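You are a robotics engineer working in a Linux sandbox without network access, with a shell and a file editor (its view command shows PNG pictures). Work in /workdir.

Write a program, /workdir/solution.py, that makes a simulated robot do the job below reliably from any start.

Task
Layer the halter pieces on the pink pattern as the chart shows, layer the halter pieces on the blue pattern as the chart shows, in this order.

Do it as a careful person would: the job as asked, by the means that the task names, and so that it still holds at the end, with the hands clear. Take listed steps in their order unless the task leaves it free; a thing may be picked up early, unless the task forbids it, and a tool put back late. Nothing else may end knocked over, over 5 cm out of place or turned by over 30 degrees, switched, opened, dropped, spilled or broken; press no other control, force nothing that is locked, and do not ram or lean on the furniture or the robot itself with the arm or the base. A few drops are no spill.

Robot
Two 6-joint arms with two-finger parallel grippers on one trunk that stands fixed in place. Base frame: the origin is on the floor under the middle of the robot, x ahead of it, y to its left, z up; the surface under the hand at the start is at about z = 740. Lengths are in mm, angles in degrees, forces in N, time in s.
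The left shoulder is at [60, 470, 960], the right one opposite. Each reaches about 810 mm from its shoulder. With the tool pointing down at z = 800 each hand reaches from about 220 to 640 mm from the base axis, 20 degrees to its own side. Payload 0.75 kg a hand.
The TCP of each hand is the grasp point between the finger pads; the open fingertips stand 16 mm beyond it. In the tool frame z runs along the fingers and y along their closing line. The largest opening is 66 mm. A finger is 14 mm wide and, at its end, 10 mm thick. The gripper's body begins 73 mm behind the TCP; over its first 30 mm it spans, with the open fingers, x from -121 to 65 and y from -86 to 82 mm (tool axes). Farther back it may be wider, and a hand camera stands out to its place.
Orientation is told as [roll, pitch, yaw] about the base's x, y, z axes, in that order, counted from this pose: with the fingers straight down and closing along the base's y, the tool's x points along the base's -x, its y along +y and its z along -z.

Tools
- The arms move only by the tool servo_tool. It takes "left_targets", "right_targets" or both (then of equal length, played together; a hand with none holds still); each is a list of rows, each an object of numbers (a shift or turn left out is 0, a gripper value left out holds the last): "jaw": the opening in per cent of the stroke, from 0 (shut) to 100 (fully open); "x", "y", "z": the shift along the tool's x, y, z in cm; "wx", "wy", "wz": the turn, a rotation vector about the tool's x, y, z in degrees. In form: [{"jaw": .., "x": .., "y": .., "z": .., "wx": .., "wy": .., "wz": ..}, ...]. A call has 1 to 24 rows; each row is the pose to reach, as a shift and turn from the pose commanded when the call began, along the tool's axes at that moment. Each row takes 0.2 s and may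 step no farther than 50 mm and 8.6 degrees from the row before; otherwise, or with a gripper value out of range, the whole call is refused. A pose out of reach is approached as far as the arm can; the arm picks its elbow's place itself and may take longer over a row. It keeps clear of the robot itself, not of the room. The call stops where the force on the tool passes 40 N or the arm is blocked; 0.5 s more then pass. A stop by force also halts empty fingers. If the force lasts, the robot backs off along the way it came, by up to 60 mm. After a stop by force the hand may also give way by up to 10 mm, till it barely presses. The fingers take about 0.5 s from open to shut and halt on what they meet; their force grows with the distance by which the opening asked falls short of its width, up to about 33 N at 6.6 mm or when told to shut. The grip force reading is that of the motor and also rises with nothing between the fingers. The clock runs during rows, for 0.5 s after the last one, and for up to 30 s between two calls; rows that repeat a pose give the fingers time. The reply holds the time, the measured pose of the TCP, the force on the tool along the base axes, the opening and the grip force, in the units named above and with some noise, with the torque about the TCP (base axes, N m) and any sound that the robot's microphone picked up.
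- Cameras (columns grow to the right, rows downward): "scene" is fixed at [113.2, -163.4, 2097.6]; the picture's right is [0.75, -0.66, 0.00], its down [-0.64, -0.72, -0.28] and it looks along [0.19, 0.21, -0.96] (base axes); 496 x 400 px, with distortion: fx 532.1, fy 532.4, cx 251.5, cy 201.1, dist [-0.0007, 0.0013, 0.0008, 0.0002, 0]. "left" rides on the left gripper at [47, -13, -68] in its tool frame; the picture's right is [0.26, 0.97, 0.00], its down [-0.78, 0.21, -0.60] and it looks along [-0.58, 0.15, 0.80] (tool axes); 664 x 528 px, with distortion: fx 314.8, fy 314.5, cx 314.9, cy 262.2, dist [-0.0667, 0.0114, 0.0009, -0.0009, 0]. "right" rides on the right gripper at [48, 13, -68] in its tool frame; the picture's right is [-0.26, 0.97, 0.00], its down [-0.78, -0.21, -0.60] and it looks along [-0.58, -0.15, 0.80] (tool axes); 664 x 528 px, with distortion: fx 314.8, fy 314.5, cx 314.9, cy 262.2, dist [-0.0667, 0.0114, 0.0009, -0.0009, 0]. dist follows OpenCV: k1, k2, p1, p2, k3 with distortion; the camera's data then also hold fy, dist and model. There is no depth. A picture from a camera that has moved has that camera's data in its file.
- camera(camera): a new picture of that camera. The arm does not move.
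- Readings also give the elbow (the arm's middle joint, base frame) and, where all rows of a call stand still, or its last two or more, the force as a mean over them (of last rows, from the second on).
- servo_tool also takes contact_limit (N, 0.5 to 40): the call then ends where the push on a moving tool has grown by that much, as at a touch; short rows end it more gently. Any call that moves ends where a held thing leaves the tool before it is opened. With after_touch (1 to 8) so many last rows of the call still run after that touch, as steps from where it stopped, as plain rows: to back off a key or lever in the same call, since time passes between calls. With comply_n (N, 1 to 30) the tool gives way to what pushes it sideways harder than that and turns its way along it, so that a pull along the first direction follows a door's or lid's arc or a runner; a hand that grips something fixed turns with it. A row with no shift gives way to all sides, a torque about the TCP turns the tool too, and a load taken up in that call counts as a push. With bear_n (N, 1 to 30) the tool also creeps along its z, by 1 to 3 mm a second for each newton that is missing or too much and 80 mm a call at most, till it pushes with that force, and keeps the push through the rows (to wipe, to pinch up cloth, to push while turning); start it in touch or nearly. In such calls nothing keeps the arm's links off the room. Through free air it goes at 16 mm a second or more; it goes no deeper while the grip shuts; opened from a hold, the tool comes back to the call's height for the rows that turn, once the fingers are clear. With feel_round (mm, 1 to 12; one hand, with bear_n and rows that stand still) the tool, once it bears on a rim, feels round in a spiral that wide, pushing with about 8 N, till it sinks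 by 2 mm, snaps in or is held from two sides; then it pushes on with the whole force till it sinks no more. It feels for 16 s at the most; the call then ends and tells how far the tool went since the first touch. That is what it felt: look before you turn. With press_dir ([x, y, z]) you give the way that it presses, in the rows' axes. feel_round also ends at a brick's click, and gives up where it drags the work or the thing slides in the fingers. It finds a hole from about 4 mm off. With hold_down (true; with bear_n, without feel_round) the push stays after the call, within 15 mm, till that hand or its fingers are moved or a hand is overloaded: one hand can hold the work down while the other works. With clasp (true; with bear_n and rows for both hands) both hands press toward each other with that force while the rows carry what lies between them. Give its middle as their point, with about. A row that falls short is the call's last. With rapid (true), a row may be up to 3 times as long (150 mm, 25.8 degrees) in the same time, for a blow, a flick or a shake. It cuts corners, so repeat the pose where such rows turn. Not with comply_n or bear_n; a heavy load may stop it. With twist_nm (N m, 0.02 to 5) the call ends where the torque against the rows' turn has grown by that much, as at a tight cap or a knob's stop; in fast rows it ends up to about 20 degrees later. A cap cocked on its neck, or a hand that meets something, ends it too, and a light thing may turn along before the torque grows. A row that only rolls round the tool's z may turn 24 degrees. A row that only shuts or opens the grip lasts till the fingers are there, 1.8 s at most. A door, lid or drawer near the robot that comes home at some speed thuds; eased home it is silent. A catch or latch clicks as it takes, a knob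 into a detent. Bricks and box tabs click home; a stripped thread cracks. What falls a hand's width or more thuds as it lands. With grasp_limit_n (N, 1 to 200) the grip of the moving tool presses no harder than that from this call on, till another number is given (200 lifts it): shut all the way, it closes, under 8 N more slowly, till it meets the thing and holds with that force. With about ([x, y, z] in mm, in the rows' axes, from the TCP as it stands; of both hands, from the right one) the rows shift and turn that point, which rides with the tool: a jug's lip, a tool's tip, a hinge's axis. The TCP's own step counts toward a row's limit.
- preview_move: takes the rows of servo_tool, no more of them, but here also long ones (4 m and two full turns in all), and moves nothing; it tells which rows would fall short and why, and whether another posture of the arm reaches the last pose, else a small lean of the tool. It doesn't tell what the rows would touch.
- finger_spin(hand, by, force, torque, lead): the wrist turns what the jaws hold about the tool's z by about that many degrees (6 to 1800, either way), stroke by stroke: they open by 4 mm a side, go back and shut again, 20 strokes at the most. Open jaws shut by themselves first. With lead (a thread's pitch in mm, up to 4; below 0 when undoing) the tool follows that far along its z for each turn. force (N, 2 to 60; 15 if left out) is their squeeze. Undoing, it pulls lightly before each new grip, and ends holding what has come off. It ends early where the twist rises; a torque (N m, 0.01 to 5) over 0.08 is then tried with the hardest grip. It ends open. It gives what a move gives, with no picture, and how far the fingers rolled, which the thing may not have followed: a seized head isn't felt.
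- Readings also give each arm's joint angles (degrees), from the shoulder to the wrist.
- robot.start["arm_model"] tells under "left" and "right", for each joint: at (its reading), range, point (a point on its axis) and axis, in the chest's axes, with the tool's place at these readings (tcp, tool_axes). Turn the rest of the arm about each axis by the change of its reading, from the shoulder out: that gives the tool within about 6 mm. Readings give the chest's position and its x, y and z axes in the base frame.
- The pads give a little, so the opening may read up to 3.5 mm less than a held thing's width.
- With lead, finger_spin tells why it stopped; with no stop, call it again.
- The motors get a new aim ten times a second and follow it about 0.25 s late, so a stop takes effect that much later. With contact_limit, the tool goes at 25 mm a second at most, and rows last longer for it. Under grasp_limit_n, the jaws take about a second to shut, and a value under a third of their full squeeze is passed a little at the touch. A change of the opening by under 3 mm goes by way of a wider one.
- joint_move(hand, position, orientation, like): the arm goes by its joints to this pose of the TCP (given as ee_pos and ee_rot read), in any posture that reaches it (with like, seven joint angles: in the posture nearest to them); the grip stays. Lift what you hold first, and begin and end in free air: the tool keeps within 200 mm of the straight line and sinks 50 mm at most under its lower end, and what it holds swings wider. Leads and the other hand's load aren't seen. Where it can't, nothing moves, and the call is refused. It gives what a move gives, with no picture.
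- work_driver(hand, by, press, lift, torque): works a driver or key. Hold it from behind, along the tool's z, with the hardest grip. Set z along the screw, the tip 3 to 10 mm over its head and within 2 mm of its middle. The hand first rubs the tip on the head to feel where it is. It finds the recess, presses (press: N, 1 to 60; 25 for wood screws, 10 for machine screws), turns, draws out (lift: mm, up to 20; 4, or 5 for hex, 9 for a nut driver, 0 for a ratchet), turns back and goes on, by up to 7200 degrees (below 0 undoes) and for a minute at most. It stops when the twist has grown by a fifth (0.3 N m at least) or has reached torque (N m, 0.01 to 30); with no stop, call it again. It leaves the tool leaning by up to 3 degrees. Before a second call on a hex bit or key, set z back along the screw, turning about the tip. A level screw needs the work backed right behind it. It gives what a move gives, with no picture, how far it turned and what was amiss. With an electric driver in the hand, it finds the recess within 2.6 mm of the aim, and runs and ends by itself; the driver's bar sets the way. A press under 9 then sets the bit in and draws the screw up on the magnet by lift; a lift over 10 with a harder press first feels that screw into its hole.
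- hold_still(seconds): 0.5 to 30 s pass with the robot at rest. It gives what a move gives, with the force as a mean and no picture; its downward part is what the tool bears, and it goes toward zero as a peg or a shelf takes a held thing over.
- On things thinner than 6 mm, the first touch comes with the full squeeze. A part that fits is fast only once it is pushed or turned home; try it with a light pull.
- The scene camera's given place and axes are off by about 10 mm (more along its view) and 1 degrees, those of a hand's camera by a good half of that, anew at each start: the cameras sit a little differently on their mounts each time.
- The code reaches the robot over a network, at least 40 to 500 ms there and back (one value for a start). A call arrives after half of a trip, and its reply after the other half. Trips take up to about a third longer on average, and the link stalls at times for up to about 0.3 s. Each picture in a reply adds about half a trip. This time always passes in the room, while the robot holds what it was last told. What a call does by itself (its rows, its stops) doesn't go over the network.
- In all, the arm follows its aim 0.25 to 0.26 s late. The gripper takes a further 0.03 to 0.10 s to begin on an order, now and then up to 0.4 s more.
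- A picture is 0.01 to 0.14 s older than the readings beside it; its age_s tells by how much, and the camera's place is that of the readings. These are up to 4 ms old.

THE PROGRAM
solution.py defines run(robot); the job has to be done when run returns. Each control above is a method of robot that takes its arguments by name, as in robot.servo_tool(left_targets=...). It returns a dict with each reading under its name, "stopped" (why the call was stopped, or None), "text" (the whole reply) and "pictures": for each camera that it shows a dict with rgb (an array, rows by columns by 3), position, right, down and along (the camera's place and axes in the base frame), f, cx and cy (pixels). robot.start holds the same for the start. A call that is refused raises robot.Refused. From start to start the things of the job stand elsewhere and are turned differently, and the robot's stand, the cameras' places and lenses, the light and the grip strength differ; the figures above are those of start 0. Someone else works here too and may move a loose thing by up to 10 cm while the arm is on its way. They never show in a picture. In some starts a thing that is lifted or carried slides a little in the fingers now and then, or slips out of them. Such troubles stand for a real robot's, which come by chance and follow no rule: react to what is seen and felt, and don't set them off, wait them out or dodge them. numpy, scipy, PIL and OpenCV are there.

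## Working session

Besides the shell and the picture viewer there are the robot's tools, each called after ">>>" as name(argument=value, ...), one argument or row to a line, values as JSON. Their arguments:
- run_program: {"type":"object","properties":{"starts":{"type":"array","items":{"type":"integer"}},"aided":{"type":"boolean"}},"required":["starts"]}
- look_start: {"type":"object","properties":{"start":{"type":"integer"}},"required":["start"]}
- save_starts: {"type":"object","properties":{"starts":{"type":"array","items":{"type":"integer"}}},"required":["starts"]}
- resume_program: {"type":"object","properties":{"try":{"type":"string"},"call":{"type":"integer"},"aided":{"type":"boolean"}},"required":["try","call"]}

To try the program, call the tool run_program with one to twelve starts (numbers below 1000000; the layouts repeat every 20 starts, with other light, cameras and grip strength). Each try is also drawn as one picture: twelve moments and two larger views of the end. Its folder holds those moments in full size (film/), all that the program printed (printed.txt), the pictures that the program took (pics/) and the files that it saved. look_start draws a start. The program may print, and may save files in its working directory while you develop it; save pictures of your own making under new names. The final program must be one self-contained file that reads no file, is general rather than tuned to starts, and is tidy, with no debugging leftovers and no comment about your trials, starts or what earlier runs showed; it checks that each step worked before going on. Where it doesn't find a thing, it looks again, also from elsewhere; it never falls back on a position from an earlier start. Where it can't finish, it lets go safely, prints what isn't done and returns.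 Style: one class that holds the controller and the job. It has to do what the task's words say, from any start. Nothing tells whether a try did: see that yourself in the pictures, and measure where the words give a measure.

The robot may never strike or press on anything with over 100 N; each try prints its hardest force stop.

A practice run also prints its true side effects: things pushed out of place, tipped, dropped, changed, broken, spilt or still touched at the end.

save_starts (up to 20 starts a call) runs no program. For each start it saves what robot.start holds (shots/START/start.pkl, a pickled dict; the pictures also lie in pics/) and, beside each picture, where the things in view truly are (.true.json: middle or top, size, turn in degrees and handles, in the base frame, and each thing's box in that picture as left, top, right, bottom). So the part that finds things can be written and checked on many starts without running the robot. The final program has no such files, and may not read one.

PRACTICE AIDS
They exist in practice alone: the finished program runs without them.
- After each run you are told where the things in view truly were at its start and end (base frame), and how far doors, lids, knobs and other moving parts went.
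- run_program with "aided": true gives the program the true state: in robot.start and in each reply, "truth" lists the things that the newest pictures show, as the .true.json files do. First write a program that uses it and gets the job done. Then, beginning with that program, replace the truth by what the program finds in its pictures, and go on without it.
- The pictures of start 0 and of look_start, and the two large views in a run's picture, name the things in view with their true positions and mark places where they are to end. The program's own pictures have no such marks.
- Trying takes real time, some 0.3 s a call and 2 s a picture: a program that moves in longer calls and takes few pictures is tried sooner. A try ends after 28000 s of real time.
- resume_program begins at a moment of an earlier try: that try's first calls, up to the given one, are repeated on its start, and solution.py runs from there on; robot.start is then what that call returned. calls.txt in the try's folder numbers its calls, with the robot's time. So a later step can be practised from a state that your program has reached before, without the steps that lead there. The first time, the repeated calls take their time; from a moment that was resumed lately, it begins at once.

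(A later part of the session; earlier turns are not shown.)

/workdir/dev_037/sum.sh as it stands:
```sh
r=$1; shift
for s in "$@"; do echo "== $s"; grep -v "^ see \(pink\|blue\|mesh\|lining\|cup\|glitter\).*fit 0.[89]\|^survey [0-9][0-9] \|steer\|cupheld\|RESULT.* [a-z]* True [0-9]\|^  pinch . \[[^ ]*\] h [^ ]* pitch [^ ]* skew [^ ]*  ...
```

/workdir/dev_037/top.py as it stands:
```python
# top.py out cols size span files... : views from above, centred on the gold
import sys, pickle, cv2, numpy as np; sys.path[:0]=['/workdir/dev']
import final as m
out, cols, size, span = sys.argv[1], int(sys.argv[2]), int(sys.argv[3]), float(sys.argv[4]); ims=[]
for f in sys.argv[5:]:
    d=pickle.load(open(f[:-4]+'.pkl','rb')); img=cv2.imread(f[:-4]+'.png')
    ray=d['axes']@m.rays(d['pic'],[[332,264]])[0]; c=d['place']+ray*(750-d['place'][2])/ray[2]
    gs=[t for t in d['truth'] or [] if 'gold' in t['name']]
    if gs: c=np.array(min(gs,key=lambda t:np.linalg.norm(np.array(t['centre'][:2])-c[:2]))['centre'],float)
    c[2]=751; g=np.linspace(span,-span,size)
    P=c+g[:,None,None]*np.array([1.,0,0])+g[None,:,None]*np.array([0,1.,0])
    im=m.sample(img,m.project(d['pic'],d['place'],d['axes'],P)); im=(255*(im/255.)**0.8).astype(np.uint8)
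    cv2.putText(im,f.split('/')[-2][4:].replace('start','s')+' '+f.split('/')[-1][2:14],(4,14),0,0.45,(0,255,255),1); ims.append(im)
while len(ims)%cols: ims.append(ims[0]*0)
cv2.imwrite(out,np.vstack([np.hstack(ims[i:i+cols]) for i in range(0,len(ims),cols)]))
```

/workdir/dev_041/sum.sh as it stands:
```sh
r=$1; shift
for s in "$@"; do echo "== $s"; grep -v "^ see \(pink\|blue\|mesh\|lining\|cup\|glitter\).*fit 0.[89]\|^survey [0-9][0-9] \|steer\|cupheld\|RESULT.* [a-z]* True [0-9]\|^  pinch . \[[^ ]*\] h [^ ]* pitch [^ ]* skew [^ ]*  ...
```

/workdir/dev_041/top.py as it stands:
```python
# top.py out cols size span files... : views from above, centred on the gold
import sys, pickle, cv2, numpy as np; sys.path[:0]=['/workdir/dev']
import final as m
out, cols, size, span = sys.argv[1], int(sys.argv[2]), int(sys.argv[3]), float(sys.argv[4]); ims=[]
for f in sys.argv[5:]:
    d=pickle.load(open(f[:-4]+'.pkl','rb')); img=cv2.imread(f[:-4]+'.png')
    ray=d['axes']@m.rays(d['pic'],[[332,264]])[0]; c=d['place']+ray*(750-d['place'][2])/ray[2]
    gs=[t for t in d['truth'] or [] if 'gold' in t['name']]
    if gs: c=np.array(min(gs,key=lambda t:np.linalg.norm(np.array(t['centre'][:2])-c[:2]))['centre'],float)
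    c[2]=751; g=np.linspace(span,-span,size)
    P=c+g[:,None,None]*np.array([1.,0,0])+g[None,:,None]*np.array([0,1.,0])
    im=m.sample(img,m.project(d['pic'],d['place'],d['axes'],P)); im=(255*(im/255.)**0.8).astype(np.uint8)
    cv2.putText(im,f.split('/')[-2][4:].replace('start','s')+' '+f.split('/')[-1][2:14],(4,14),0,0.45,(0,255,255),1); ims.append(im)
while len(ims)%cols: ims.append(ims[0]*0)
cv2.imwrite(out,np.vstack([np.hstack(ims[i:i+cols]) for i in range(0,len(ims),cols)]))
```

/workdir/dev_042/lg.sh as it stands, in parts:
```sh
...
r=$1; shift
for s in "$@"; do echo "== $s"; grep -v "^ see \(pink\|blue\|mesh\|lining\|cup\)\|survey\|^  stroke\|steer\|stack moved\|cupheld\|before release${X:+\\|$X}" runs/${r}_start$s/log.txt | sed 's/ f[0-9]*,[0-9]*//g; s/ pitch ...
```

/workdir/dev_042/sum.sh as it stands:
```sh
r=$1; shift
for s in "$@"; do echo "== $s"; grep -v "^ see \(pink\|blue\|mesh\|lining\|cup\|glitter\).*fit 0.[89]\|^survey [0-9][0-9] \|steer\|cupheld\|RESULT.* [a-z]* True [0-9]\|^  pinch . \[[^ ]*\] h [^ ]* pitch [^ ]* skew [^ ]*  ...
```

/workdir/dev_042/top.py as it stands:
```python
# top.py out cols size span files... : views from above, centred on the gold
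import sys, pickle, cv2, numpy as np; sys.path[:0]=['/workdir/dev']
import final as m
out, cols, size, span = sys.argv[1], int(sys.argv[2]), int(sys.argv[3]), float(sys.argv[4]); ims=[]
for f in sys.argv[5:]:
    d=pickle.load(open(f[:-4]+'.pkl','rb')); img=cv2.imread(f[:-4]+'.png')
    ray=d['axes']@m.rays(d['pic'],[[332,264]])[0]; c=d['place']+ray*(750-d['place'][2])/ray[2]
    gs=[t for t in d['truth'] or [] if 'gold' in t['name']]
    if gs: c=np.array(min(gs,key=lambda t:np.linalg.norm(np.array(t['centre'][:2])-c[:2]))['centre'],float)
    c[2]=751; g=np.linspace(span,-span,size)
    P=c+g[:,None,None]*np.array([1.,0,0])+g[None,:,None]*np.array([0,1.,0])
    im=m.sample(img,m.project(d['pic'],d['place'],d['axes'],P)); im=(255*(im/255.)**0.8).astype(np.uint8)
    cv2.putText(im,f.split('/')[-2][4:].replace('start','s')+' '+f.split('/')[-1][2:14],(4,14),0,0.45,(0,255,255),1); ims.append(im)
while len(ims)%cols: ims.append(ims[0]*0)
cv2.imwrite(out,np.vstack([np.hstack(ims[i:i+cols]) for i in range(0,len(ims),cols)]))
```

>>> run_program(
  starts=[80,81,82,83,84,85,86,87,92,95,96,99],
)

```text
start 80: the program ran to its end; ended at 696 s after 386 calls; force stops 4, the hardest at 40 N; side effects: none; picture: runs/042_start80/film.png
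truly, at the start (base frame, mm): gold piece middle [380.0, 466.0, 750.0]; gold piece middle [555.0, 120.0, 750.0]; mesh piece middle [521.0, 293.0, 750.0]; mesh piece middle [344.0, -226.0, 750.0]; lining piece middle [345.0, 120.0, 750.0]; lining piece middle [521.0, -53.0, 750.0]; triangle cup middle [526.0, 466.0, 763.0]; triangle cup middle [526.0, -226.0, 763.0]; pink pattern middle [362.0, 293.0, 751.0], turned -90.0 degrees; blue pattern middle [362.0, -53.0, 751.0], turned -90.0 degrees; green work board middle [450.0, 120.0, 744.0], turned -90.0 degrees
truly, at the end (base frame, mm): gold piece middle [344.0, 293.0, 754.0]; gold piece middle [345.0, -50.0, 754.0]; mesh piece middle [346.0, 294.0, 756.0]; mesh piece middle [345.0, -53.0, 756.0]; lining piece middle [346.0, 293.0, 757.0]; lining piece middle [348.0, -55.0, 757.0]; triangle cup middle [345.0, 291.0, 771.0]; triangle cup middle [344.0, -55.0, 771.0]; pink pattern middle [362.0, 293.0, 751.0], turned -90.0 degrees; blue pattern middle [362.0, -53.0, 751.0], turned -90.0 degrees; skirt on a hanger middle [598.0, -625.0, 1092.0], turned -178.0 degrees; green work board middle [450.0, 120.0, 744.0], turned -90.0 degrees; blouse on a hanger middle [594.0, -703.0, 1118.0], turned 178.0 degrees
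The pink pattern is layered.
The blue pattern is layered.

start 81: the program ran to its end; ended at 770 s after 458 calls; force stops 5, the hardest at 40 N; side effects: ht lining is still touched; picture: runs/042_start81/film.png
truly, at the start (base frame, mm): gold piece middle [330.0, 316.0, 750.0]; gold piece middle [505.0, -30.0, 750.0]; mesh piece middle [471.0, 143.0, 750.0]; mesh piece middle [294.0, -376.0, 750.0]; lining piece middle [295.0, -30.0, 750.0]; lining piece middle [470.0, -203.0, 750.0]; triangle cup middle [476.0, 316.0, 763.0]; triangle cup middle [476.0, -376.0, 763.0]; pink pattern middle [312.0, 143.0, 751.0], turned -90.0 degrees; blue pattern middle [312.0, -203.0, 751.0], turned -90.0 degrees; green work board middle [400.0, -30.0, 744.0], turned -90.0 degrees; black thumb nut middle [715.0, -230.0, 1175.0], turned -90.0 degrees
truly, at the end (base frame, mm): gold piece middle [294.0, 142.0, 754.0]; gold piece middle [293.0, -203.0, 754.0]; mesh piece middle [294.0, 144.0, 756.0]; mesh piece middle [296.0, -201.0, 757.0]; lining piece middle [295.0, 142.0, 757.0]; lining piece middle [136.0, -198.0, 833.0]; triangle cup middle [294.0, 144.0, 771.0]; triangle cup middle [476.0, -376.0, 763.0]; pink pattern middle [312.0, 143.0, 751.0], turned -90.0 degrees; blue pattern middle [312.0, -203.0, 751.0], turned -90.0 degrees; skirt on a hanger middle [548.0, -775.0, 1092.0], turned -178.0 degrees; spool cap middle [715.0, 315.0, 1175.0], turned -90.0 degrees
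Stopped: no loose lining piece is to be seen.
The pink pattern is layered.
Not done on the blue pattern: lining, cup.

start 82: the program ran to its end; ended at 1316 s after 686 calls; force stops 6, the hardest at 40 N; side effects: none; picture: runs/042_start82/film.png
truly, at the start (base frame, mm): gold piece middle [330.0, 466.0, 750.0]; gold piece middle [505.0, 120.0, 750.0]; mesh piece middle [471.0, 293.0, 750.0]; mesh piece middle [294.0, -226.0, 750.0]; lining piece middle [295.0, 120.0, 750.0]; lining piece middle [471.0, -53.0, 750.0]; triangle cup middle [476.0, 466.0, 763.0]; triangle cup middle [476.0, -226.0, 763.0]; pink pattern middle [312.0, 293.0, 751.0], turned -90.0 degrees; blue pattern middle [312.0, -53.0, 751.0], turned -90.0 degrees; brass thumb nut middle [715.0, 355.0, 1175.0], turned -90.0 degrees; spool cap middle [715.0, 465.0, 1175.0], turned -90.0 degrees; green work board middle [400.0, 120.0, 744.0], turned -90.0 degrees; empty bobbin middle [715.0, 300.0, 1175.0], turned -90.0 degrees; tension disc middle [778.0, 410.0, 1179.0], turned -90.0 degrees; tension disc middle [778.0, 355.0, 1179.0], turned -90.0 degrees
truly, at the end (base frame, mm): gold piece middle [250.0, 33.0, 761.0]; mesh piece middle [254.0, 62.0, 752.0]; lining piece middle [295.0, 293.0, 757.0]; lining piece middle [262.0, -53.0, 755.0]; triangle cup middle [296.0, 292.0, 771.0]; triangle cup middle [476.0, -226.0, 763.0]; pink pattern middle [312.0, 293.0, 751.0], turned -90.0 degrees; blue pattern middle [275.0, -52.0, 751.0], turned -91.0 degrees; green work board middle [400.0, 120.0, 744.0], turned -90.0 degrees; spool cap middle [715.0, 465.0, 1175.0], turned -90.0 degrees; brass thumb nut middle [715.0, 355.0, 1175.0], turned -90.0 degrees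; empty bobbin middle [715.0, 300.0, 1175.0], turned -90.0 degrees

start 83: the program ran to its end; ended at 900 s after 538 calls; force stops 7, the hardest at 40 N; side effects: none; picture: runs/042_start83/film.png
truly, at the start (base frame, mm): gold piece middle [330.0, 316.0, 750.0]; gold piece middle [505.0, -30.0, 750.0]; mesh piece middle [471.0, 143.0, 750.0]; mesh piece middle [294.0, -376.0, 750.0]; lining piece middle [295.0, -30.0, 750.0]; lining piece middle [470.0, -203.0, 750.0]; triangle cup middle [476.0, 316.0, 763.0]; triangle cup middle [476.0, -376.0, 763.0]; pink pattern middle [312.0, 143.0, 751.0], turned -90.0 degrees; blue pattern middle [312.0, -203.0, 751.0], turned -90.0 degrees; chart middle [716.0, -222.0, 873.0], turned -88.0 degrees; black thumb nut middle [715.0, -290.0, 1175.0], turned -90.0 degrees; green work board middle [400.0, -30.0, 744.0], turned -90.0 degrees
truly, at the end (base frame, mm): gold piece middle [296.0, 142.0, 754.0]; gold piece middle [278.0, -206.0, 754.0]; mesh piece middle [299.0, 144.0, 755.0]; mesh piece middle [278.0, -203.0, 756.0]; lining piece middle [295.0, 143.0, 757.0]; lining piece middle [278.0, -201.0, 757.0]; triangle cup middle [294.0, 143.0, 771.0]; triangle cup middle [278.0, -201.0, 771.0]; pink pattern middle [312.0, 143.0, 751.0], turned -90.0 degrees; blue pattern middle [295.0, -204.0, 751.0], turned -91.0 degrees; skirt on a hanger middle [548.0, -775.0, 1092.0], turned -178.0 degrees; black thumb nut middle [715.0, -290.0, 1175.0], turned -90.0 degrees; chart middle [716.0, -222.0, 873.0], turned -88.0 degrees
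The pink pattern is layered.
The blue pattern is layered.

start 84: the program ran to its end; ended at 759 s after 465 calls; force stops 4, the hardest at 40 N; side effects: none; picture: runs/042_start84/film.png
truly, at the start (base frame, mm): gold piece middle [330.0, 316.0, 750.0]; gold piece middle [505.0, -30.0, 750.0]; mesh piece middle [471.0, 143.0, 750.0]; mesh piece middle [294.0, -376.0, 750.0]; lining piece middle [295.0, -30.0, 750.0]; lining piece middle [470.0, -203.0, 750.0]; triangle cup middle [476.0, 316.0, 763.0]; triangle cup middle [476.0, -376.0, 763.0]; pink pattern middle [312.0, 143.0, 751.0], turned -90.0 degrees; blue pattern middle [312.0, -203.0, 751.0], turned -90.0 degrees; green work board middle [400.0, -30.0, 744.0], turned -90.0 degrees; black thumb nut middle [715.0, -230.0, 1175.0], turned -90.0 degrees
truly, at the end (base frame, mm): gold piece middle [300.0, 139.0, 754.0]; gold piece middle [293.0, -203.0, 754.0]; mesh piece middle [296.0, 145.0, 756.0]; mesh piece middle [296.0, -202.0, 756.0]; lining piece middle [295.0, 144.0, 757.0]; lining piece middle [296.0, -203.0, 757.0]; triangle cup middle [294.0, 141.0, 771.0]; triangle cup middle [296.0, -203.0, 771.0]; pink pattern middle [312.0, 143.0, 751.0], turned -90.0 degrees; blue pattern middle [312.0, -204.0, 751.0], turned -90.0 degrees; skirt on a hanger middle [548.0, -775.0, 1092.0], turned -178.0 degrees
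The pink pattern is layered.
The blue pattern is layered.

start 85: the program ran to its end; ended at 634 s after 364 calls; force stops 4, the hardest at 40 N; side effects: none; picture: runs/042_start85/film.png
truly, at the start (base frame, mm): gold piece middle [330.0, 316.0, 750.0]; gold piece middle [505.0, -30.0, 750.0]; mesh piece middle [471.0, 143.0, 750.0]; mesh piece middle [294.0, -376.0, 750.0]; lining piece middle [295.0, -30.0, 750.0]; lining piece middle [470.0, -203.0, 750.0]; triangle cup middle [476.0, 316.0, 763.0]; triangle cup middle [476.0, -376.0, 763.0]; pink pattern middle [312.0, 143.0, 751.0], turned -90.0 degrees; blue pattern middle [312.0, -203.0, 751.0], turned -90.0 degrees; green work board middle [400.0, -30.0, 744.0], turned -90.0 degrees; black thumb nut middle [715.0, -230.0, 1175.0], turned -90.0 degrees; empty bobbin middle [715.0, 150.0, 1175.0], turned -90.0 degrees; brass thumb nut middle [715.0, 205.0, 1175.0], turned -90.0 degrees; tension spring middle [715.0, 260.0, 1177.0], turned -90.0 degrees; chart middle [746.0, -241.0, 873.0], turned -96.0 degrees
truly, at the end (base frame, mm): gold piece middle [294.0, 145.0, 754.0]; gold piece middle [291.0, -200.0, 754.0]; mesh piece middle [295.0, 144.0, 756.0]; mesh piece middle [296.0, -201.0, 756.0]; lining piece middle [295.0, 144.0, 757.0]; lining piece middle [295.0, -203.0, 757.0]; triangle cup middle [294.0, 145.0, 771.0]; triangle cup middle [296.0, -202.0, 771.0]; pink pattern middle [312.0, 143.0, 751.0], turned -90.0 degrees; blue pattern middle [312.0, -203.0, 751.0], turned -90.0 degrees; skirt on a hanger middle [548.0, -775.0, 1092.0], turned -178.0 degrees; spool cap middle [715.0, 315.0, 1175.0], turned -90.0 degrees
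The pink pattern is layered.
The blue pattern is layered.

start 86: the program ran to its end; ended at 839 s after 410 calls; force stops 3, the hardest at 40 N; side effects: none; picture: runs/042_start86/film.png
truly, at the start (base frame, mm): gold piece middle [330.0, 316.0, 750.0]; gold piece middle [505.0, -30.0, 750.0]; mesh piece middle [471.0, 143.0, 750.0]; mesh piece middle [294.0, -376.0, 750.0]; lining piece middle [295.0, -30.0, 750.0]; lining piece middle [470.0, -203.0, 750.0]; triangle cup middle [476.0, 316.0, 763.0]; triangle cup middle [476.0, -376.0, 763.0]; pink pattern middle [312.0, 143.0, 751.0], turned -90.0 degrees; blue pattern middle [312.0, -203.0, 751.0], turned -90.0 degrees; green work board middle [400.0, -30.0, 744.0], turned -90.0 degrees; black thumb nut middle [715.0, -230.0, 1175.0], turned -90.0 degrees; black thumb nut middle [715.0, -290.0, 1175.0], turned -90.0 degrees
truly, at the end (base frame, mm): gold piece middle [297.0, -203.0, 754.0]; mesh piece middle [295.0, 143.0, 756.0]; mesh piece middle [296.0, -202.0, 756.0]; lining piece middle [294.0, 142.0, 757.0]; lining piece middle [295.0, -203.0, 757.0]; triangle cup middle [295.0, 140.0, 771.0]; triangle cup middle [298.0, -201.0, 771.0]; pink pattern middle [312.0, 143.0, 751.0], turned -90.0 degrees; blue pattern middle [312.0, -203.0, 751.0], turned -90.0 degrees; skirt on a hanger middle [548.0, -775.0, 1092.0], turned -178.0 degrees; black thumb nut middle [715.0, -290.0, 1175.0], turned -90.0 degrees
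The pink pattern is layered.
The blue pattern is layered.

start 87: the program ran to its end; ended at 698 s after 422 calls; force stops 5, the hardest at 40 N; side effects: none; picture: runs/042_start87/film.png
truly, at the start (base frame, mm): gold piece middle [329.0, 466.0, 750.0]; gold piece middle [505.0, 120.0, 750.0]; mesh piece middle [471.0, 293.0, 750.0]; mesh piece middle [295.0, -226.0, 750.0]; lining piece middle [295.0, 120.0, 750.0]; lining piece middle [471.0, -53.0, 750.0]; triangle cup middle [476.0, 466.0, 763.0]; triangle cup middle [476.0, -226.0, 763.0]; pink pattern middle [312.0, 293.0, 751.0], turned -90.0 degrees; blue pattern middle [312.0, -53.0, 751.0], turned -90.0 degrees; green work board middle [400.0, 120.0, 744.0], turned -90.0 degrees; chart middle [756.0, -65.0, 873.0], turned -85.0 degrees; black thumb nut middle [715.0, -80.0, 1175.0], turned -90.0 degrees; black thumb nut middle [715.0, -140.0, 1175.0], turned -90.0 degrees
truly, at the end (base frame, mm): gold piece middle [293.0, -51.0, 754.0]; mesh piece middle [294.0, 292.0, 756.0]; mesh piece middle [293.0, -50.0, 755.0]; lining piece middle [296.0, 294.0, 757.0]; lining piece middle [298.0, -60.0, 757.0]; triangle cup middle [296.0, 292.0, 771.0]; triangle cup middle [297.0, -50.0, 771.0]; pink pattern middle [312.0, 293.0, 751.0], turned -90.0 degrees; blue pattern middle [312.0, -52.0, 751.0], turned -90.0 degrees; skirt on a hanger middle [548.0, -625.0, 1092.0], turned -178.0 degrees; green work board middle [400.0, 120.0, 744.0], turned -90.0 degrees; blouse on a hanger middle [544.0, -702.0, 1118.0], turned 178.0 degrees
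The pink pattern is layered.
The blue pattern is layered.

start 92: the program ran to its end; ended at 658 s after 401 calls; force stops 7, the hardest at 49 N; side effects: none; picture: runs/042_start92/film.png
truly, at the start (base frame, mm): gold piece middle [329.0, 416.0, 750.0]; gold piece middle [505.0, 70.0, 750.0]; mesh piece middle [471.0, 243.0, 750.0]; mesh piece middle [295.0, -276.0, 750.0]; lining piece middle [295.0, 70.0, 750.0]; lining piece middle [471.0, -103.0, 750.0]; triangle cup middle [476.0, 416.0, 763.0]; triangle cup middle [476.0, -276.0, 763.0]; pink pattern middle [312.0, 243.0, 751.0], turned -90.0 degrees; blue pattern middle [312.0, -103.0, 751.0], turned -90.0 degrees; green work board middle [400.0, 70.0, 744.0], turned -90.0 degrees
truly, at the end (base frame, mm): gold piece middle [294.0, 244.0, 754.0]; gold piece middle [294.0, -108.0, 754.0]; mesh piece middle [294.0, 245.0, 756.0]; mesh piece middle [296.0, -101.0, 756.0]; lining piece middle [293.0, 242.0, 757.0]; lining piece middle [295.0, -102.0, 757.0]; triangle cup middle [294.0, 243.0, 771.0]; triangle cup middle [296.0, -104.0, 771.0]; pink pattern middle [312.0, 243.0, 751.0], turned -90.0 degrees; blue pattern middle [312.0, -103.0, 751.0], turned -90.0 degrees; skirt on a hanger middle [548.0, -675.0, 1092.0], turned -178.0 degrees; green work board middle [400.0, 70.0, 744.0], turned -90.0 degrees; blouse on a hanger middle [544.0, -752.0, 1118.0], turned 178.0 degrees
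The pink pattern is layered.
The blue pattern is layered.

start 95: the program ran to its end; ended at 941 s after 526 calls; force stops 5, the hardest at 40 N; side effects: none; picture: runs/042_start95/film.png
truly, at the start (base frame, mm): gold piece middle [379.0, 416.0, 750.0]; gold piece middle [555.0, 70.0, 750.0]; mesh piece middle [521.0, 243.0, 750.0]; mesh piece middle [345.0, -276.0, 750.0]; lining piece middle [345.0, 70.0, 750.0]; lining piece middle [521.0, -103.0, 750.0]; triangle cup middle [526.0, 416.0, 763.0]; triangle cup middle [526.0, -276.0, 763.0]; pink pattern middle [362.0, 243.0, 751.0], turned -90.0 degrees; blue pattern middle [362.0, -103.0, 751.0], turned -90.0 degrees; green work board middle [450.0, 70.0, 744.0], turned -90.0 degrees; brass thumb nut middle [765.0, 305.0, 1175.0], turned -90.0 degrees; tension spring middle [765.0, 360.0, 1177.0], turned -90.0 degrees; empty bobbin middle [765.0, 250.0, 1175.0], turned -90.0 degrees; spool cap middle [765.0, 415.0, 1175.0], turned -90.0 degrees; tension disc middle [828.0, 305.0, 1179.0], turned -90.0 degrees
truly, at the end (base frame, mm): gold piece middle [345.0, 245.0, 754.0]; gold piece middle [389.0, 22.0, 750.0]; mesh piece middle [346.0, 243.0, 756.0]; mesh piece middle [345.0, -276.0, 750.0]; lining piece middle [344.0, 243.0, 757.0]; lining piece middle [521.0, -103.0, 750.0]; triangle cup middle [346.0, 243.0, 771.0]; triangle cup middle [526.0, -276.0, 763.0]; pink pattern middle [362.0, 243.0, 751.0], turned -90.0 degrees; blue pattern middle [362.0, -103.0, 751.0], turned -90.0 degrees; skirt on a hanger middle [598.0, -675.0, 1092.0], turned -178.0 degrees; green work board middle [451.0, 70.0, 744.0], turned -90.0 degrees
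Stopped: the fingers got no firm hold of the gold piece.
The pink pattern is layered.
Not done on the blue pattern: gold, mesh, lining, cup.

start 96: the program ran to its end; ended at 665 s after 375 calls; force stops 8, the hardest at 50 N; side effects: none; picture: runs/042_start96/film.png
truly, at the start (base frame, mm): gold piece middle [280.0, 366.0, 750.0]; gold piece middle [455.0, 20.0, 750.0]; mesh piece middle [421.0, 193.0, 750.0]; mesh piece middle [244.0, -326.0, 750.0]; lining piece middle [245.0, 20.0, 750.0]; lining piece middle [421.0, -153.0, 750.0]; triangle cup middle [426.0, 366.0, 763.0]; triangle cup middle [426.0, -326.0, 763.0]; pink pattern middle [262.0, 193.0, 751.0], turned -90.0 degrees; blue pattern middle [262.0, -153.0, 751.0], turned -90.0 degrees; green work board middle [350.0, 20.0, 744.0], turned -90.0 degrees; black thumb nut middle [665.0, -180.0, 1175.0], turned -90.0 degrees; black thumb nut middle [665.0, -240.0, 1175.0], turned -90.0 degrees; chart middle [721.0, -176.0, 873.0], turned -91.0 degrees; winder bed middle [710.0, 20.0, 1200.0], turned -90.0 degrees; long green board middle [730.0, 20.0, 1174.0], turned -90.0 degrees
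truly, at the end (base frame, mm): gold piece middle [246.0, -157.0, 754.0]; mesh piece middle [245.0, 191.0, 756.0]; mesh piece middle [244.0, -155.0, 756.0]; lining piece middle [246.0, 191.0, 757.0]; lining piece middle [246.0, -150.0, 757.0]; triangle cup middle [247.0, 194.0, 771.0]; triangle cup middle [241.0, -155.0, 771.0]; pink pattern middle [262.0, 193.0, 751.0], turned -90.0 degrees; blue pattern middle [262.0, -153.0, 751.0], turned -90.0 degrees; skirt on a hanger middle [498.0, -725.0, 1092.0], turned -178.0 degrees; black thumb nut middle [665.0, -240.0, 1175.0], turned -90.0 degrees
The pink pattern is layered.
The blue pattern is layered.

start 99: the program ran to its end; ended at 821 s after 382 calls; force stops 5, the hardest at 40 N; side effects: none; picture: runs/042_start99/film.png
truly, at the start (base frame, mm): gold piece middle [280.0, 366.0, 750.0]; gold piece middle [455.0, 20.0, 750.0]; mesh piece middle [421.0, 193.0, 750.0]; mesh piece middle [244.0, -326.0, 750.0]; lining piece middle [245.0, 20.0, 750.0]; lining piece middle [421.0, -153.0, 750.0]; triangle cup middle [426.0, 366.0, 763.0]; triangle cup middle [426.0, -326.0, 763.0]; pink pattern middle [262.0, 193.0, 751.0], turned -90.0 degrees; blue pattern middle [262.0, -153.0, 751.0], turned -90.0 degrees; green work board middle [350.0, 20.0, 744.0], turned -90.0 degrees; chart middle [716.0, -121.0, 873.0], turned -87.0 degrees
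truly, at the end (base frame, mm): gold piece middle [245.0, 192.0, 754.0]; gold piece middle [245.0, -151.0, 754.0]; mesh piece middle [245.0, 195.0, 756.0]; mesh piece middle [247.0, -153.0, 756.0]; lining piece middle [244.0, 192.0, 757.0]; lining piece middle [246.0, -152.0, 757.0]; triangle cup middle [245.0, 193.0, 771.0]; triangle cup middle [247.0, -152.0, 771.0]; pink pattern middle [262.0, 193.0, 751.0], turned -90.0 degrees; blue pattern middle [262.0, -153.0, 751.0], turned -90.0 degrees; skirt on a hanger middle [498.0, -725.0, 1092.0], turned -178.0 degrees
The pink pattern is layered.
The blue pattern is layered.
```

```bash
cd /workdir; for s in 81 82 83 95; do echo == $s; sed -n '/RESULT pink cup/,$p' runs/042_start$s/log.txt | sed 's/ pitch 0.0 skew -\?0.0//; s/<run_path>.//; s/ top 0//; s/\], \[/|/g; s/\[\[//; s/\]\]//; s/\[array.*)\]//; s/  */ /g' | cut -c1-175 | head -62; done
```

```text
== 81
RESULT pink cup True [-2.4 1.2] -0.6 f 0.96 t367
 see glitter r [486.8 -32.2] -179.8 fit 0.87 t367 pic 37
 tow flip r corner 0 facing -1 bend 12.0 cost 173 to [399.3 -54.2] 12.2
 pinch r [-5.] h -0.2 o 1.7 lands 1 stops 0 +1.5/1.7
 see plain r [397.2 -59.6] 14.5 fit 0.97 t412 pic 40
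 tow home r corner -1 facing 1 bend -14.5 cost 50 to [ 310. -205.4] -0.1
 nopinch -4.4/0.1 30.3
TROUBLE GiveUp: the fingers got no firm hold of the gold piece
survey 487 [22, 20] gold1 mesh1 lini1 cup1 pink0 blue1
 see plain r [396.9 -64.7] 17.0 fit 0.96 t487 pic 44
 tow home r corner -1 facing 1 bend -17.0 cost 90 to [ 310. -205.4] -0.1
 pinch r [-7.3] h -0.4 o 1.4 lands 1 stops 1 +0.8/1.4
LIES blue plain -4, 0|-2, -1|0, 3 f whole 0.65 0.92 ptp 1.1 rim 0.89 pic 47
RESULT blue gold True 539
 see mesh r [ 310.1 -378.6] 0.0 fit 0.89 t539 pic 48
 pinch r [-7.] h -0.1 o 1.2 lands 1 stops 1 -1.0/1.2
 steer -47/+6.4/-8 f53,96* | -32/+5.2/-20 f65,100* | -18/+3.7/-15 f77,100* | -9/+2.8/-16 f74,100 | 0/+2.9/-3 f73,100 | 1/+3.5/-2 f74,100*
LIES blue mesh 0, 3|5, 4|-1, 2 f whole 0.75 0.85 ptp 3.2 rim 0.68 pic 57
RESULT blue mesh True 603
 see lining r [ 486.3 -205.5] -0.0 fit 0.89 t603 pic 58
 pinch r [-4.7] h 0.5 o 1.1 lands 2 stops 0 -3.3/1.1
TROUBLE Dropped: the lining piece slipped from the fingers
survey 683 [28, 30] gold0 mesh0 lini0 cup1 pink0 blue0
survey 724 [33, 35] gold0 mesh0 lini0 cup1 pink0 blue0
survey 765 [38, 40] gold0 mesh0 lini0 cup1 pink0 blue0
== 82
RESULT pink cup True [-0.4 -0.5] -1.0 f 0.95 t382
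 see glitter l [488.7 117.2] 180.0 fit 0.89 t382 pic 37
 tow flip l corner 0 facing -1 bend 0.0 cost 81 to [437.7 117.3] -0.0
 pinch l [-6.9] h 0.6 o 1.3 lands 1 stops 0 -0.4/1.3
 corners -39, 25|0, 0|3, 1 [0.69, 0.99, 0.99]
 see plain l [428.7 108.2] 1.1 fit 0.53 t426 pic 40
 UNROLL 0
 see plain l [429. 109.3] 2.0 fit 0.96 t446 pic 41
 tow home l corner -1 facing 1 bend -2.0 cost 46 to [311.9 -55.7] -0.0
 pinch l [-5.9] h 0.3 o 1.9 lands 1 stops 0 -0.6/1.9
LIES blue plain -1, -4|3, -4|-3, 10 f whole 0.50 0.85 ptp 10.5 rim 0.77 pic 44
RESULT blue gold False 512
 corners -3, 1|-5, -10|2, 4 [0.93, 0.98, 0.86]
 see plain r [313.5 -54.4] -4.8 fit 0.60 t512 pic 45
 tow shift l corner 0 facing -1 bend 84.0 cost 416 to [374.3 189. ] 79.6
 nopinch +1.7/0.0 30.1
TROUBLE GiveUp: the fingers got no firm hold of the gold piece
survey 592 [28, 17] gold1 mesh1 lini2 cup1 pink0 blue0
 see plain r [295.2 -53.6] -2.0 fit 0.90 t592 pic 49
 tow shift l corner 0 facing -1 bend 72.0 cost 333 to [395.8 205.6] 70.0
 there [-3.4 -0.7] f 0.98 1.00
 pinch l [-3.] h 2.1 pitch 18.0 skew 0.0 o 0.8 lands 0 stops 0 +1.6/0.8
TROUBLE Dropped: the gold piece slipped from the fingers
survey 682 [33, 22] gold1 mesh1 lini1 cup1 pink0 blue1
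 see plain l [388.2 185.6] 67.4 fit 0.91 t682 pic 53
 tow home l corner -1 facing 1 bend -67.4 cost 103 to [311.9 -55.7] -0.0
 pinch l [-5.] h 0.7 o 1.7 lands 2 stops 1 -1.5/1.7
 stack moved [-37.3 1.1] -1.4 0.37
LIES blue plain 34, 7|34, -1|43, 3 f whole 0.63 0.91 ptp 0.7 rim 0.37 pic 56
RESULT blue gold False 747
 see plain r [312.1 -52.1] 1.2 fit 0.84 t747 pic 57
 tow shift l corner 0 facing -1 bend 72.0 cost 432 to [404.8 231.1] 73.2
 pinch l [-4.3] h 4.6 pitch 24.0 skew 0.0 o 2.0 lands 1 stops 0 -0.2/2.0
 see plain l [407.4 239.7] 82.1 fit 0.82 t804 pic 60
 tow home l corner -1 facing 1 bend -83.5 cost 278 to [274.6 -54.5] -1.4
 pinch l [-4.8] h 0.8 o 1.5 lands 2 stops 0 -1.7/1.5
LIES blue plain -4, 3|-5, -4|4, -1 f whole 0.68 0.95 ptp 2.1 rim 0.85 pic 63
RESULT blue gold True 876
 see mesh r [ 311.9 -229. ] -0.0 fit 0.93 t876 pic 64
 pinch r [-6.6] h 0.2 o 2.2 lands 2 stops 0 -1.4/2.2
 steer -28/-7.6/-19 f40,47* | -15/-3.3/+24 f61,99 | -12/-3.0/+18 f71,99* | -2/-3.6/-1 f66,100 | 0/-3.5/+0 f65,100
LIES blue mesh 0, 3|0, 1|2, -2 f whole 0.83 0.88 ptp 1.2 rim 0.74 pic 72
RESULT blue mesh True 957
 see lining r [488.2 -55.8] -0.0 fit 0.90 t957 pic 73
 pinch r [-7.7] h 2.1 pitch -30.0 skew 0.0 o 1.6 lands 1 stops 0 +2.4/1.6
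 steer -27/-13.9/-8 f52,91* | -23/-13.4/+7 f36,84 | -8/-3.5/+19 f27,53* | -1/-3.9/+3 f45,66 | -1/-1.0/+5 f65,81 | -1/-1.0/+5 f62,78
LIES blue lining 8, -2|46, 6|2, 23 f whole 0.48 0.53 ptp 31.6 rim 0.51 pic 82
RESULT blue lining False 1026
 corners -4, 9|15, -9|0, 3 [0.49, 0.9, 1.0]
 see lining r [290.1 -49.5] -13.4 fit 0.48 t1026 pic 83
 there [-3.5 -1.9] f 0.88 0.61
 pinch r [-8.4] h 0.1 o 1.7 lands 0 stops 0 +0.4/1.7
 steer -26/+11.3/+9 f28,67* | -19/+1.9/-8 f39,68 | -10/+2.1/-16 f31,59 | 1/+20.0/+7 f51,67* | 2/+19.3/+3 f44,61 | 2/+18.8/-1 f42,58
 steer -26/+12.6/+7 f33,71* | -20/+14.6/-19 f38,53 | -10/+14.6/-21 f36,54 | -1/+13.2/-1 f45,53 | -1/+13.3/-1 f44,52*
 steer -26/+10.6/+9 f33,75* | -20/+8.4/-18 f29,65 | -8/+16.0/-16 f46,55* | -2/+15.8/-1 f47,53 | 0/+15.7/-1 f50,56*
TROUBLE GiveUp: the lining piece did not come to lie flat
survey 1211 [45, 37] gold0 mesh1 lini1 cup1 pink0 blue0
 corners -5, 13|-16, -21|1, 1 [0.37, 0.89, 0.92]
 see lining r [300.9 -46.6] -25.0 fit 0.47 t1211 pic 105
 UNROLL 1
LIES blue lining None f whole 0.00 0.00 ptp None rim 0.78 pic 106
RESULT blue lining False 1240
== 83
RESULT pink cup True [-2.6 0.3] 0.0 f 0.95 t364
 see glitter r [487.4 -34. ] -179.8 fit 0.90 t364 pic 37
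 tow flip r corner 0 facing -1 bend 12.0 cost 171 to [399.9 -56.1] 12.2
 pinch r [-5.1] h 0.3 o 1.6 lands 2 stops 1 +1.4/1.6
 see plain r [404.5 -54.3] 13.2 fit 0.98 t420 pic 40
 tow home r corner -1 facing 1 bend -13.3 cost 54 to [ 310.5 -207.2] -0.1
 pinch r [-8.4] h -0.0 o 1.4 lands 1 stops 1 +1.9/1.4
LIES blue plain -1, -1|4, 2|9, 5 f whole 0.58 0.75 ptp 9.3 rim 0.69 pic 43
RESULT blue gold False 468
 corners -7, -7|0, -1|2, 3 [0.97, 0.98, 0.76]
 see plain r [ 315.8 -203.2] 1.0 fit 0.66 t468 pic 44
 tow shift r corner 0 facing 1 bend 84.0 cost 377 to [375.8 20.2] 78.0
 nopinch +0.0/0.1 29.8
TROUBLE GiveUp: the fingers got no firm hold of the gold piece
survey 537 [22, 22] gold1 mesh1 lini1 cup1 pink0 blue0
 see plain r [ 297.2 -203.4] -0.3 fit 0.93 t537 pic 48
 tow shift r corner 0 facing 1 bend 84.0 cost 600 to [341.1 23.3] 83.7
 pinch r [-7.2] h 0.4 o 1.8 lands 0 stops 0 +0.7/1.8
 see plain l [336.4 24.2] 80.1 fit 0.92 t583 pic 51
 tow home r corner -1 facing 1 bend -80.2 cost 90 to [ 310.5 -207.2] -0.1
 pinch r [-6.6] h -0.1 o 1.7 lands 1 stops 0 +0.1/1.7
 stack moved [-16.7 0.2] -0.7 0.40
LIES blue plain 15, -2|15, -3|18, -1 f whole 0.80 0.96 ptp 0.9 rim 0.40 pic 54
 stroke [-31.4 -51.6] [-18. 1.1]
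LIES blue plain 3, -9|9, -3|2, 0 f whole 0.78 0.95 ptp 0.8 rim 0.66 pic 55
 stroke [-41.5 47.5] [-8.7 2.9]
LIES blue plain -2, -4|1, -3|0, 0 f whole 0.72 0.95 ptp 0.3 rim 0.68 pic 56
RESULT blue gold True 699
 see mesh r [ 310.6 -380.4] 0.0 fit 0.92 t699 pic 57
 pinch r [-7.5] h -0.0 o 2.2 lands 1 stops 1 -0.5/2.2
 steer -47/-5.0/-13 f50,74 | -31/-3.5/+5 f44,100 | -15/-2.8/+12 f60,98* | -8/-3.7/+12 f68,100* | -2/-3.0/+1 f70,100 | -0/-3.2/-1 f72,100*
LIES blue mesh -1, -1|-1, 0|1, -2 f whole 0.89 0.89 ptp 2.6 rim 0.66 pic 66
RESULT blue mesh True 771
 see lining r [ 486.8 -207.3] -0.0 fit 0.91 t771 pic 67
 pinch r [-6.6] h 0.9 o 1.3 lands 1 stops 1 -1.4/1.3
 steer -52/+2.9/-13 f39,79 | -24/+6.7/+5 f48,76 | -20/+3.6/-16 f62,85 | -10/+2.8/-20 f71,97 | -2/+2.8/-2 f81,98 | -0/+2.1/-2 f77,98
LIES blue lining 1, -2|2, 5|-3, 4 f whole 0.82 0.92 ptp 0.7 rim 0.41 pic 76
RESULT blue lining True 838
 see cup r [ 487.5 -380.5] -0.0 fit 0.94 t838 pic 77
 cupheld [1. 0.] -0.0 f 0.93 1.00
 pinch r [-7.6] h 0.5 o 3.4 lands 1 stops 0 -2.4/3.5
 cupheld [ 1.7 -1.1] 1.6 f 0.50 0.87
RESULT blue cup True [-1.4 1.7] -1.4 f 0.96 t895
== 95
RESULT pink cup True [-0.4 0.1] -0.8 f 0.96 t361
 see glitter l [535.9 69.3] 180.0 fit 0.90 t361 pic 37
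 tow flip l corner 0 facing -1 bend 12.0 cost 198 to [448.3 47.6] 12.0
 pinch l [-4.4] h -0.0 o 1.6 lands 1 stops 1 +2.1/1.6
 see plain l [442.7 45.9] 13.3 fit 0.98 t404 pic 40
 tow home r corner -1 facing 1 bend -13.3 cost 45 to [ 359.1 -103.6] -0.0
 pinch r [-5.9] h -0.5 o 1.3 lands 1 stops 1 -0.6/1.3
LIES blue plain -8, -2|4, 4|19, 11 f whole 0.45 0.64 ptp 25.9 rim 0.69 pic 43
RESULT blue gold False 454
 corners -16, -18|1, -2|4, 3 [0.96, 0.99, 0.68]
 see plain r [368.1 -92.9] 4.2 fit 0.52 t454 pic 44
 tow shift l corner 1 facing -1 bend -72.0 cost 1034 to [514.8 131.9] -68.5
 pinch l [-4.8] h -0.6 o 2.1 lands 0 stops 0 +1.7/2.1
 corners 2, 0|-47, -14|11, -19 [0.9, 0.6, 0.49]
 see plain l [526.9 147.5] -82.9 fit 0.26 t516 pic 47
 tow shift l corner 0 facing 1 bend 24.0 cost 373 to [552.7 126.8] -54.9
 nopinch -3.8/1.5 30.6
TROUBLE GiveUp: the fingers got no firm hold of the gold piece
survey 599 [28, 21] gold1 mesh1 lini2 cup1 pink0 blue1
 corners -9, 7|-25, -1|0, 0 [0.88, 0.72, 0.92]
 see plain l [537.3 127.2] -79.7 fit 0.46 t599 pic 51
 tow shift l corner -1 facing -1 bend 72.0 cost 400 to [467.8 67.9] -7.7
 pinch l [-4.] h -0.2 o 1.9 lands 1 stops 0 +2.5/1.9
 corners -7, -26|-2, 1|1, 2 [0.69, 0.87, 0.75]
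 see plain l [444.8 94.3] 113.3 fit 0.65 t656 pic 54
 tow shift l corner 1 facing 1 bend -60.0 cost 280 to [385.5 93.9] 51.1
 pinch l [-6.2] h -0.7 o 1.8 lands 1 stops 0 -0.3/1.8
 corners -36, 2|-2, 1|5, -1 [0.67, 0.49, 0.76]
 see plain l [385.3 84.9] 46.3 fit 0.37 t713 pic 57
 tow shift l corner 0 facing 1 bend -48.0 cost 228 to [440.9 85.5] 21.4
 there [1.1 0.2] f 0.68 0.97
 pinch l [-6.5] h -0.5 o 1.2 lands 1 stops 1 +0.0/1.2
 see plain l [420.7 65.8] -109.6 fit 0.71 t770 pic 60
 tow shift l corner 1 facing 1 bend 48.0 cost 392 to [578.6 278.7] -61.6
 there [-2.4 2.4] f 0.80 1.00
 pinch l [-5.3] h 0.1 pitch -6.0 skew 0.0 o 2.0 lands 1 stops 0 -0.5/2.0
 see plain l [572.1 284.3] -75.6 fit 0.74 t826 pic 63
 tow home l corner -1 facing -1 bend 75.5 cost 379 to [ 359.1 -103.6] -0.0
 pinch l [-6.4] h -0.1 o 1.9 lands 1 stops 1 +0.1/1.9
LIES blue plain -4, 17|-11, -5|10, 2 f whole 0.60 0.54 ptp 4.5 rim 0.65 pic 66
RESULT blue gold False 888
 see plain r [358.8 -97.1] 8.7 fit 0.80 t888 pic 67
 tow shift r corner 0 facing 1 bend 72.0 cost 1148 to [386.8 37.9] 80.7
 pinch r [-6.4] h 0.9 o 1.3 lands 0 stops 0 -0.1/1.3
```

```bash
cd /workdir; python dev/top.py tmp/a.png 4 400 125 runs/042_start82/x_045*.png runs/042_start83/x_044*.png runs/042_start95/x_044*.png runs/041_start68/x_048*.png runs/041_start70/x_050*.png runs/042_start82/x_049*.png runs/042_start83/x_048*.png runs/042_start95/x_047*.png runs/042_start95/x_051*.png runs/042_start95/x_057*.png runs/042_start95/x_063*.png runs/042_start95/x_067*.png; sh dev/sum.sh 042 80 84 85 86 87 92 96 99 | grep -v "mesh\|lining\|cup" | cut -c1-100
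```

```text
== 80
 tow flip l 0 facing -1 bend 48.0
 see plain l [408.1 496.3] 48.8 fit 0.96 t119 pic 7
 tow home l -1 facing 1 bend -48.8
LIES pink plain -2, 1|-1, -1|0, 1 0.75 0.96 ptp 1.4 pic 10
 tow flip l 0 facing -1 bend 0.0
 see plain l [489.9 123.4] -0.5 fit 0.98 t411 pic 40
 tow home l -1 facing 1 bend 0.5
LIES blue plain -1, 2|1, 2|1, 5 0.71 0.94 ptp 0.4 pic 43
== 84
 tow flip l 0 facing -1 bend 48.0
 see plain l [355.1 339.9] 49.6 fit 0.97 t110 pic 7
 tow home l -1 facing 1 bend -49.6
LIES pink plain -2, -3|2, -6|-2, 31 0.42 0.52 ptp 20.2 pic 10
RESULT pink gold False 157
 s -2, -1|2, -4|-3, 34 [0.97, 0.63, 0.6]
 see plain l [312.2 138.1] 0.3 fit 0.45 t157 pic 11
 tow shift l 0 facing 1 bend 96.0
 see plain l [325.3 338.6] 97.3 fit 0.91 t217 pic 14
 tow home l -1 facing 1 bend -97.3
LIES pink plain 4, -7|7, -4|6, 0 0.71 0.84 ptp 2.0 pic 17
 tow flip r 0 facing -1 bend 12.0
 see plain r [408.5 -46.4] 13.2 fit 0.98 t513 pic 47
 tow home r -1 facing 1 bend -13.3
LIES blue plain -7, 11|-9, 4|-1, 6 0.83 0.98 ptp 0.9 pic 50
 stroke [42.4 9.6] [ 6.6 -10.6]
LIES blue plain -4, -3|1, 1|-3, 4 0.70 0.98 ptp 1.3 pic 51
== 85
 see pink l [313.6 145.5] 0.1 fit 0.68 t61 pic 2
 tow flip l 0 facing -1 bend 48.0
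 see plain l [359. 354.3] 49.2 fit 0.95 t115 pic 7
 tow home l -1 facing 1 bend -49.1
LIES pink plain -1, 1|3, 3|0, 4 0.78 0.94 ptp 1.8 pic 10
 tow flip r 0 facing -1 bend 12.0
 see plain r [401.8 -53.9] 13.5 fit 0.94 t400 pic 40
 tow home r -1 facing 1 bend -13.5
LIES blue plain -5, 6|-7, 0|1, 3 0.75 0.97 ptp 1.4 pic 43
== 86
 tow flip l 0 facing -1 bend 48.0
 see plain l [362.7 354.7] 45.5 fit 0.95 t140 pic 7
 tow home l -1 facing 1 bend -45.5
LIES pink plain -2, 10|-3, 3|3, 5 0.82 0.92 ptp 0.7 pic 10
 stroke [47.3 8.9] [ 1.7 -10.1]
LIES pink plain 0, 4|1, 0|3, 3 0.75 0.86 ptp 0.6 pic 11
 tow flip r 0 facing -1 bend 12.0
 see plain r [414.7 -37.2] 13.1 fit 0.92 t535 pic 41
 tow home r -1 facing 1 bend -13.2
LIES blue plain -1, -3|4, 0|0, 3 0.68 0.91 ptp 1.8 pic 44
== 87
 tow flip l 0 facing -1 bend 48.0
 see plain l [359.7 488.9] 50.6 fit 0.97 t116 pic 7
 tow home l -1 facing 1 bend -50.6
LIES pink plain 1, 0|5, 4|1, 6 0.82 0.96 ptp 0.6 pic 10
 tow flip l 0 facing -1 bend 0.0
 see plain l [424.3 108.4] 1.2 fit 0.98 t397 pic 40
 tow home l -1 facing 1 bend -1.3
LIES blue plain -4, 1|-2, 0|-1, 4 0.66 0.94 ptp 1.6 pic 43
 stroke [-35.7 44.8] [-10. 4.4]
 stroke [-37.6 -52.8] [-9.3 2. ]
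== 92
 tow flip l 0 facing -1 bend 48.0
 GRIPSTOP stopped in row 1 (left hand): the force on the tool passed its limit at 49 N (the readings
 see plain l [353.2 441.5] 48.4 fit 0.97 t115 pic 7
 tow home l -1 facing 1 bend -48.3
 GRIPSTOP stopped in row 1 (left hand): the force on the tool passed its limit at 43 N (the readings
LIES pink plain 0, 10|-3, 0|5, 3 0.81 0.94 ptp 1.6 pic 10
 stroke [48.9 8. ] [ 0.1 -9.5]
LIES pink plain -2, 3|-2, -1|3, 2 0.71 0.92 ptp 0.5 pic 11
 tow flip l 0 facing -1 bend 0.0
 see plain l [437.3 58.1] -0.4 fit 0.98 t416 pic 41
 tow home l -1 facing 1 bend 0.3
LIES blue plain -1, -6|0, -6|1, -3 0.79 0.86 ptp 1.1 pic 44
== 96
 tow shift l 1 facing 1 bend 0.0
 s 0, -1|-2, 20|0, 0 [1.0, 0.46, 0.87]
 see glitter l [294.8 307. ] -176.7 fit 0.64 t124 pic 7
 tow flip l 0 facing -1 bend 48.0
 see plain l [325.9 357.8] 39.3 fit 0.74 t163 pic 10
 tow home l -1 facing 1 bend -39.3
 GRIPSTOP stopped in row 1 (left hand): the force on the tool passed its limit at 41 N (the readings
LIES pink plain -2, -2|2, -1|1, 0 0.73 0.94 ptp 1.0 pic 13
 tow flip r 0 facing -1 bend -36.0
 see plain l [459.6 -2.7] -35.8 fit 0.98 t429 pic 36
 tow home r -1 facing 1 bend 35.7
LIES blue plain 1, -6|2, -5|3, -4 0.82 0.90 ptp 3.0 pic 39
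 GRIPSTOP stopped in row 1 (right hand): the force on the tool passed its limit at 50 N (the reading
== 99
 tow shift l 1 facing 1 bend 0.0
 tow flip l 0 facing -1 bend 84.0
 see plain l [288. 369.3] 83.5 fit 0.96 t203 pic 10
 tow home l -1 facing 1 bend -83.5
LIES pink plain -1, 1|0, -2|3, 0 0.77 0.97 ptp 1.4 pic 13
 tow flip r 0 facing -1 bend -36.0
 see plain l [457.2 6.6] -39.4 fit 0.96 t535 pic 37
 tow home r -1 facing 1 bend 39.4
LIES blue plain 0, 6|-3, -1|5, 2 0.74 0.97 ptp 0.7 pic 40
```

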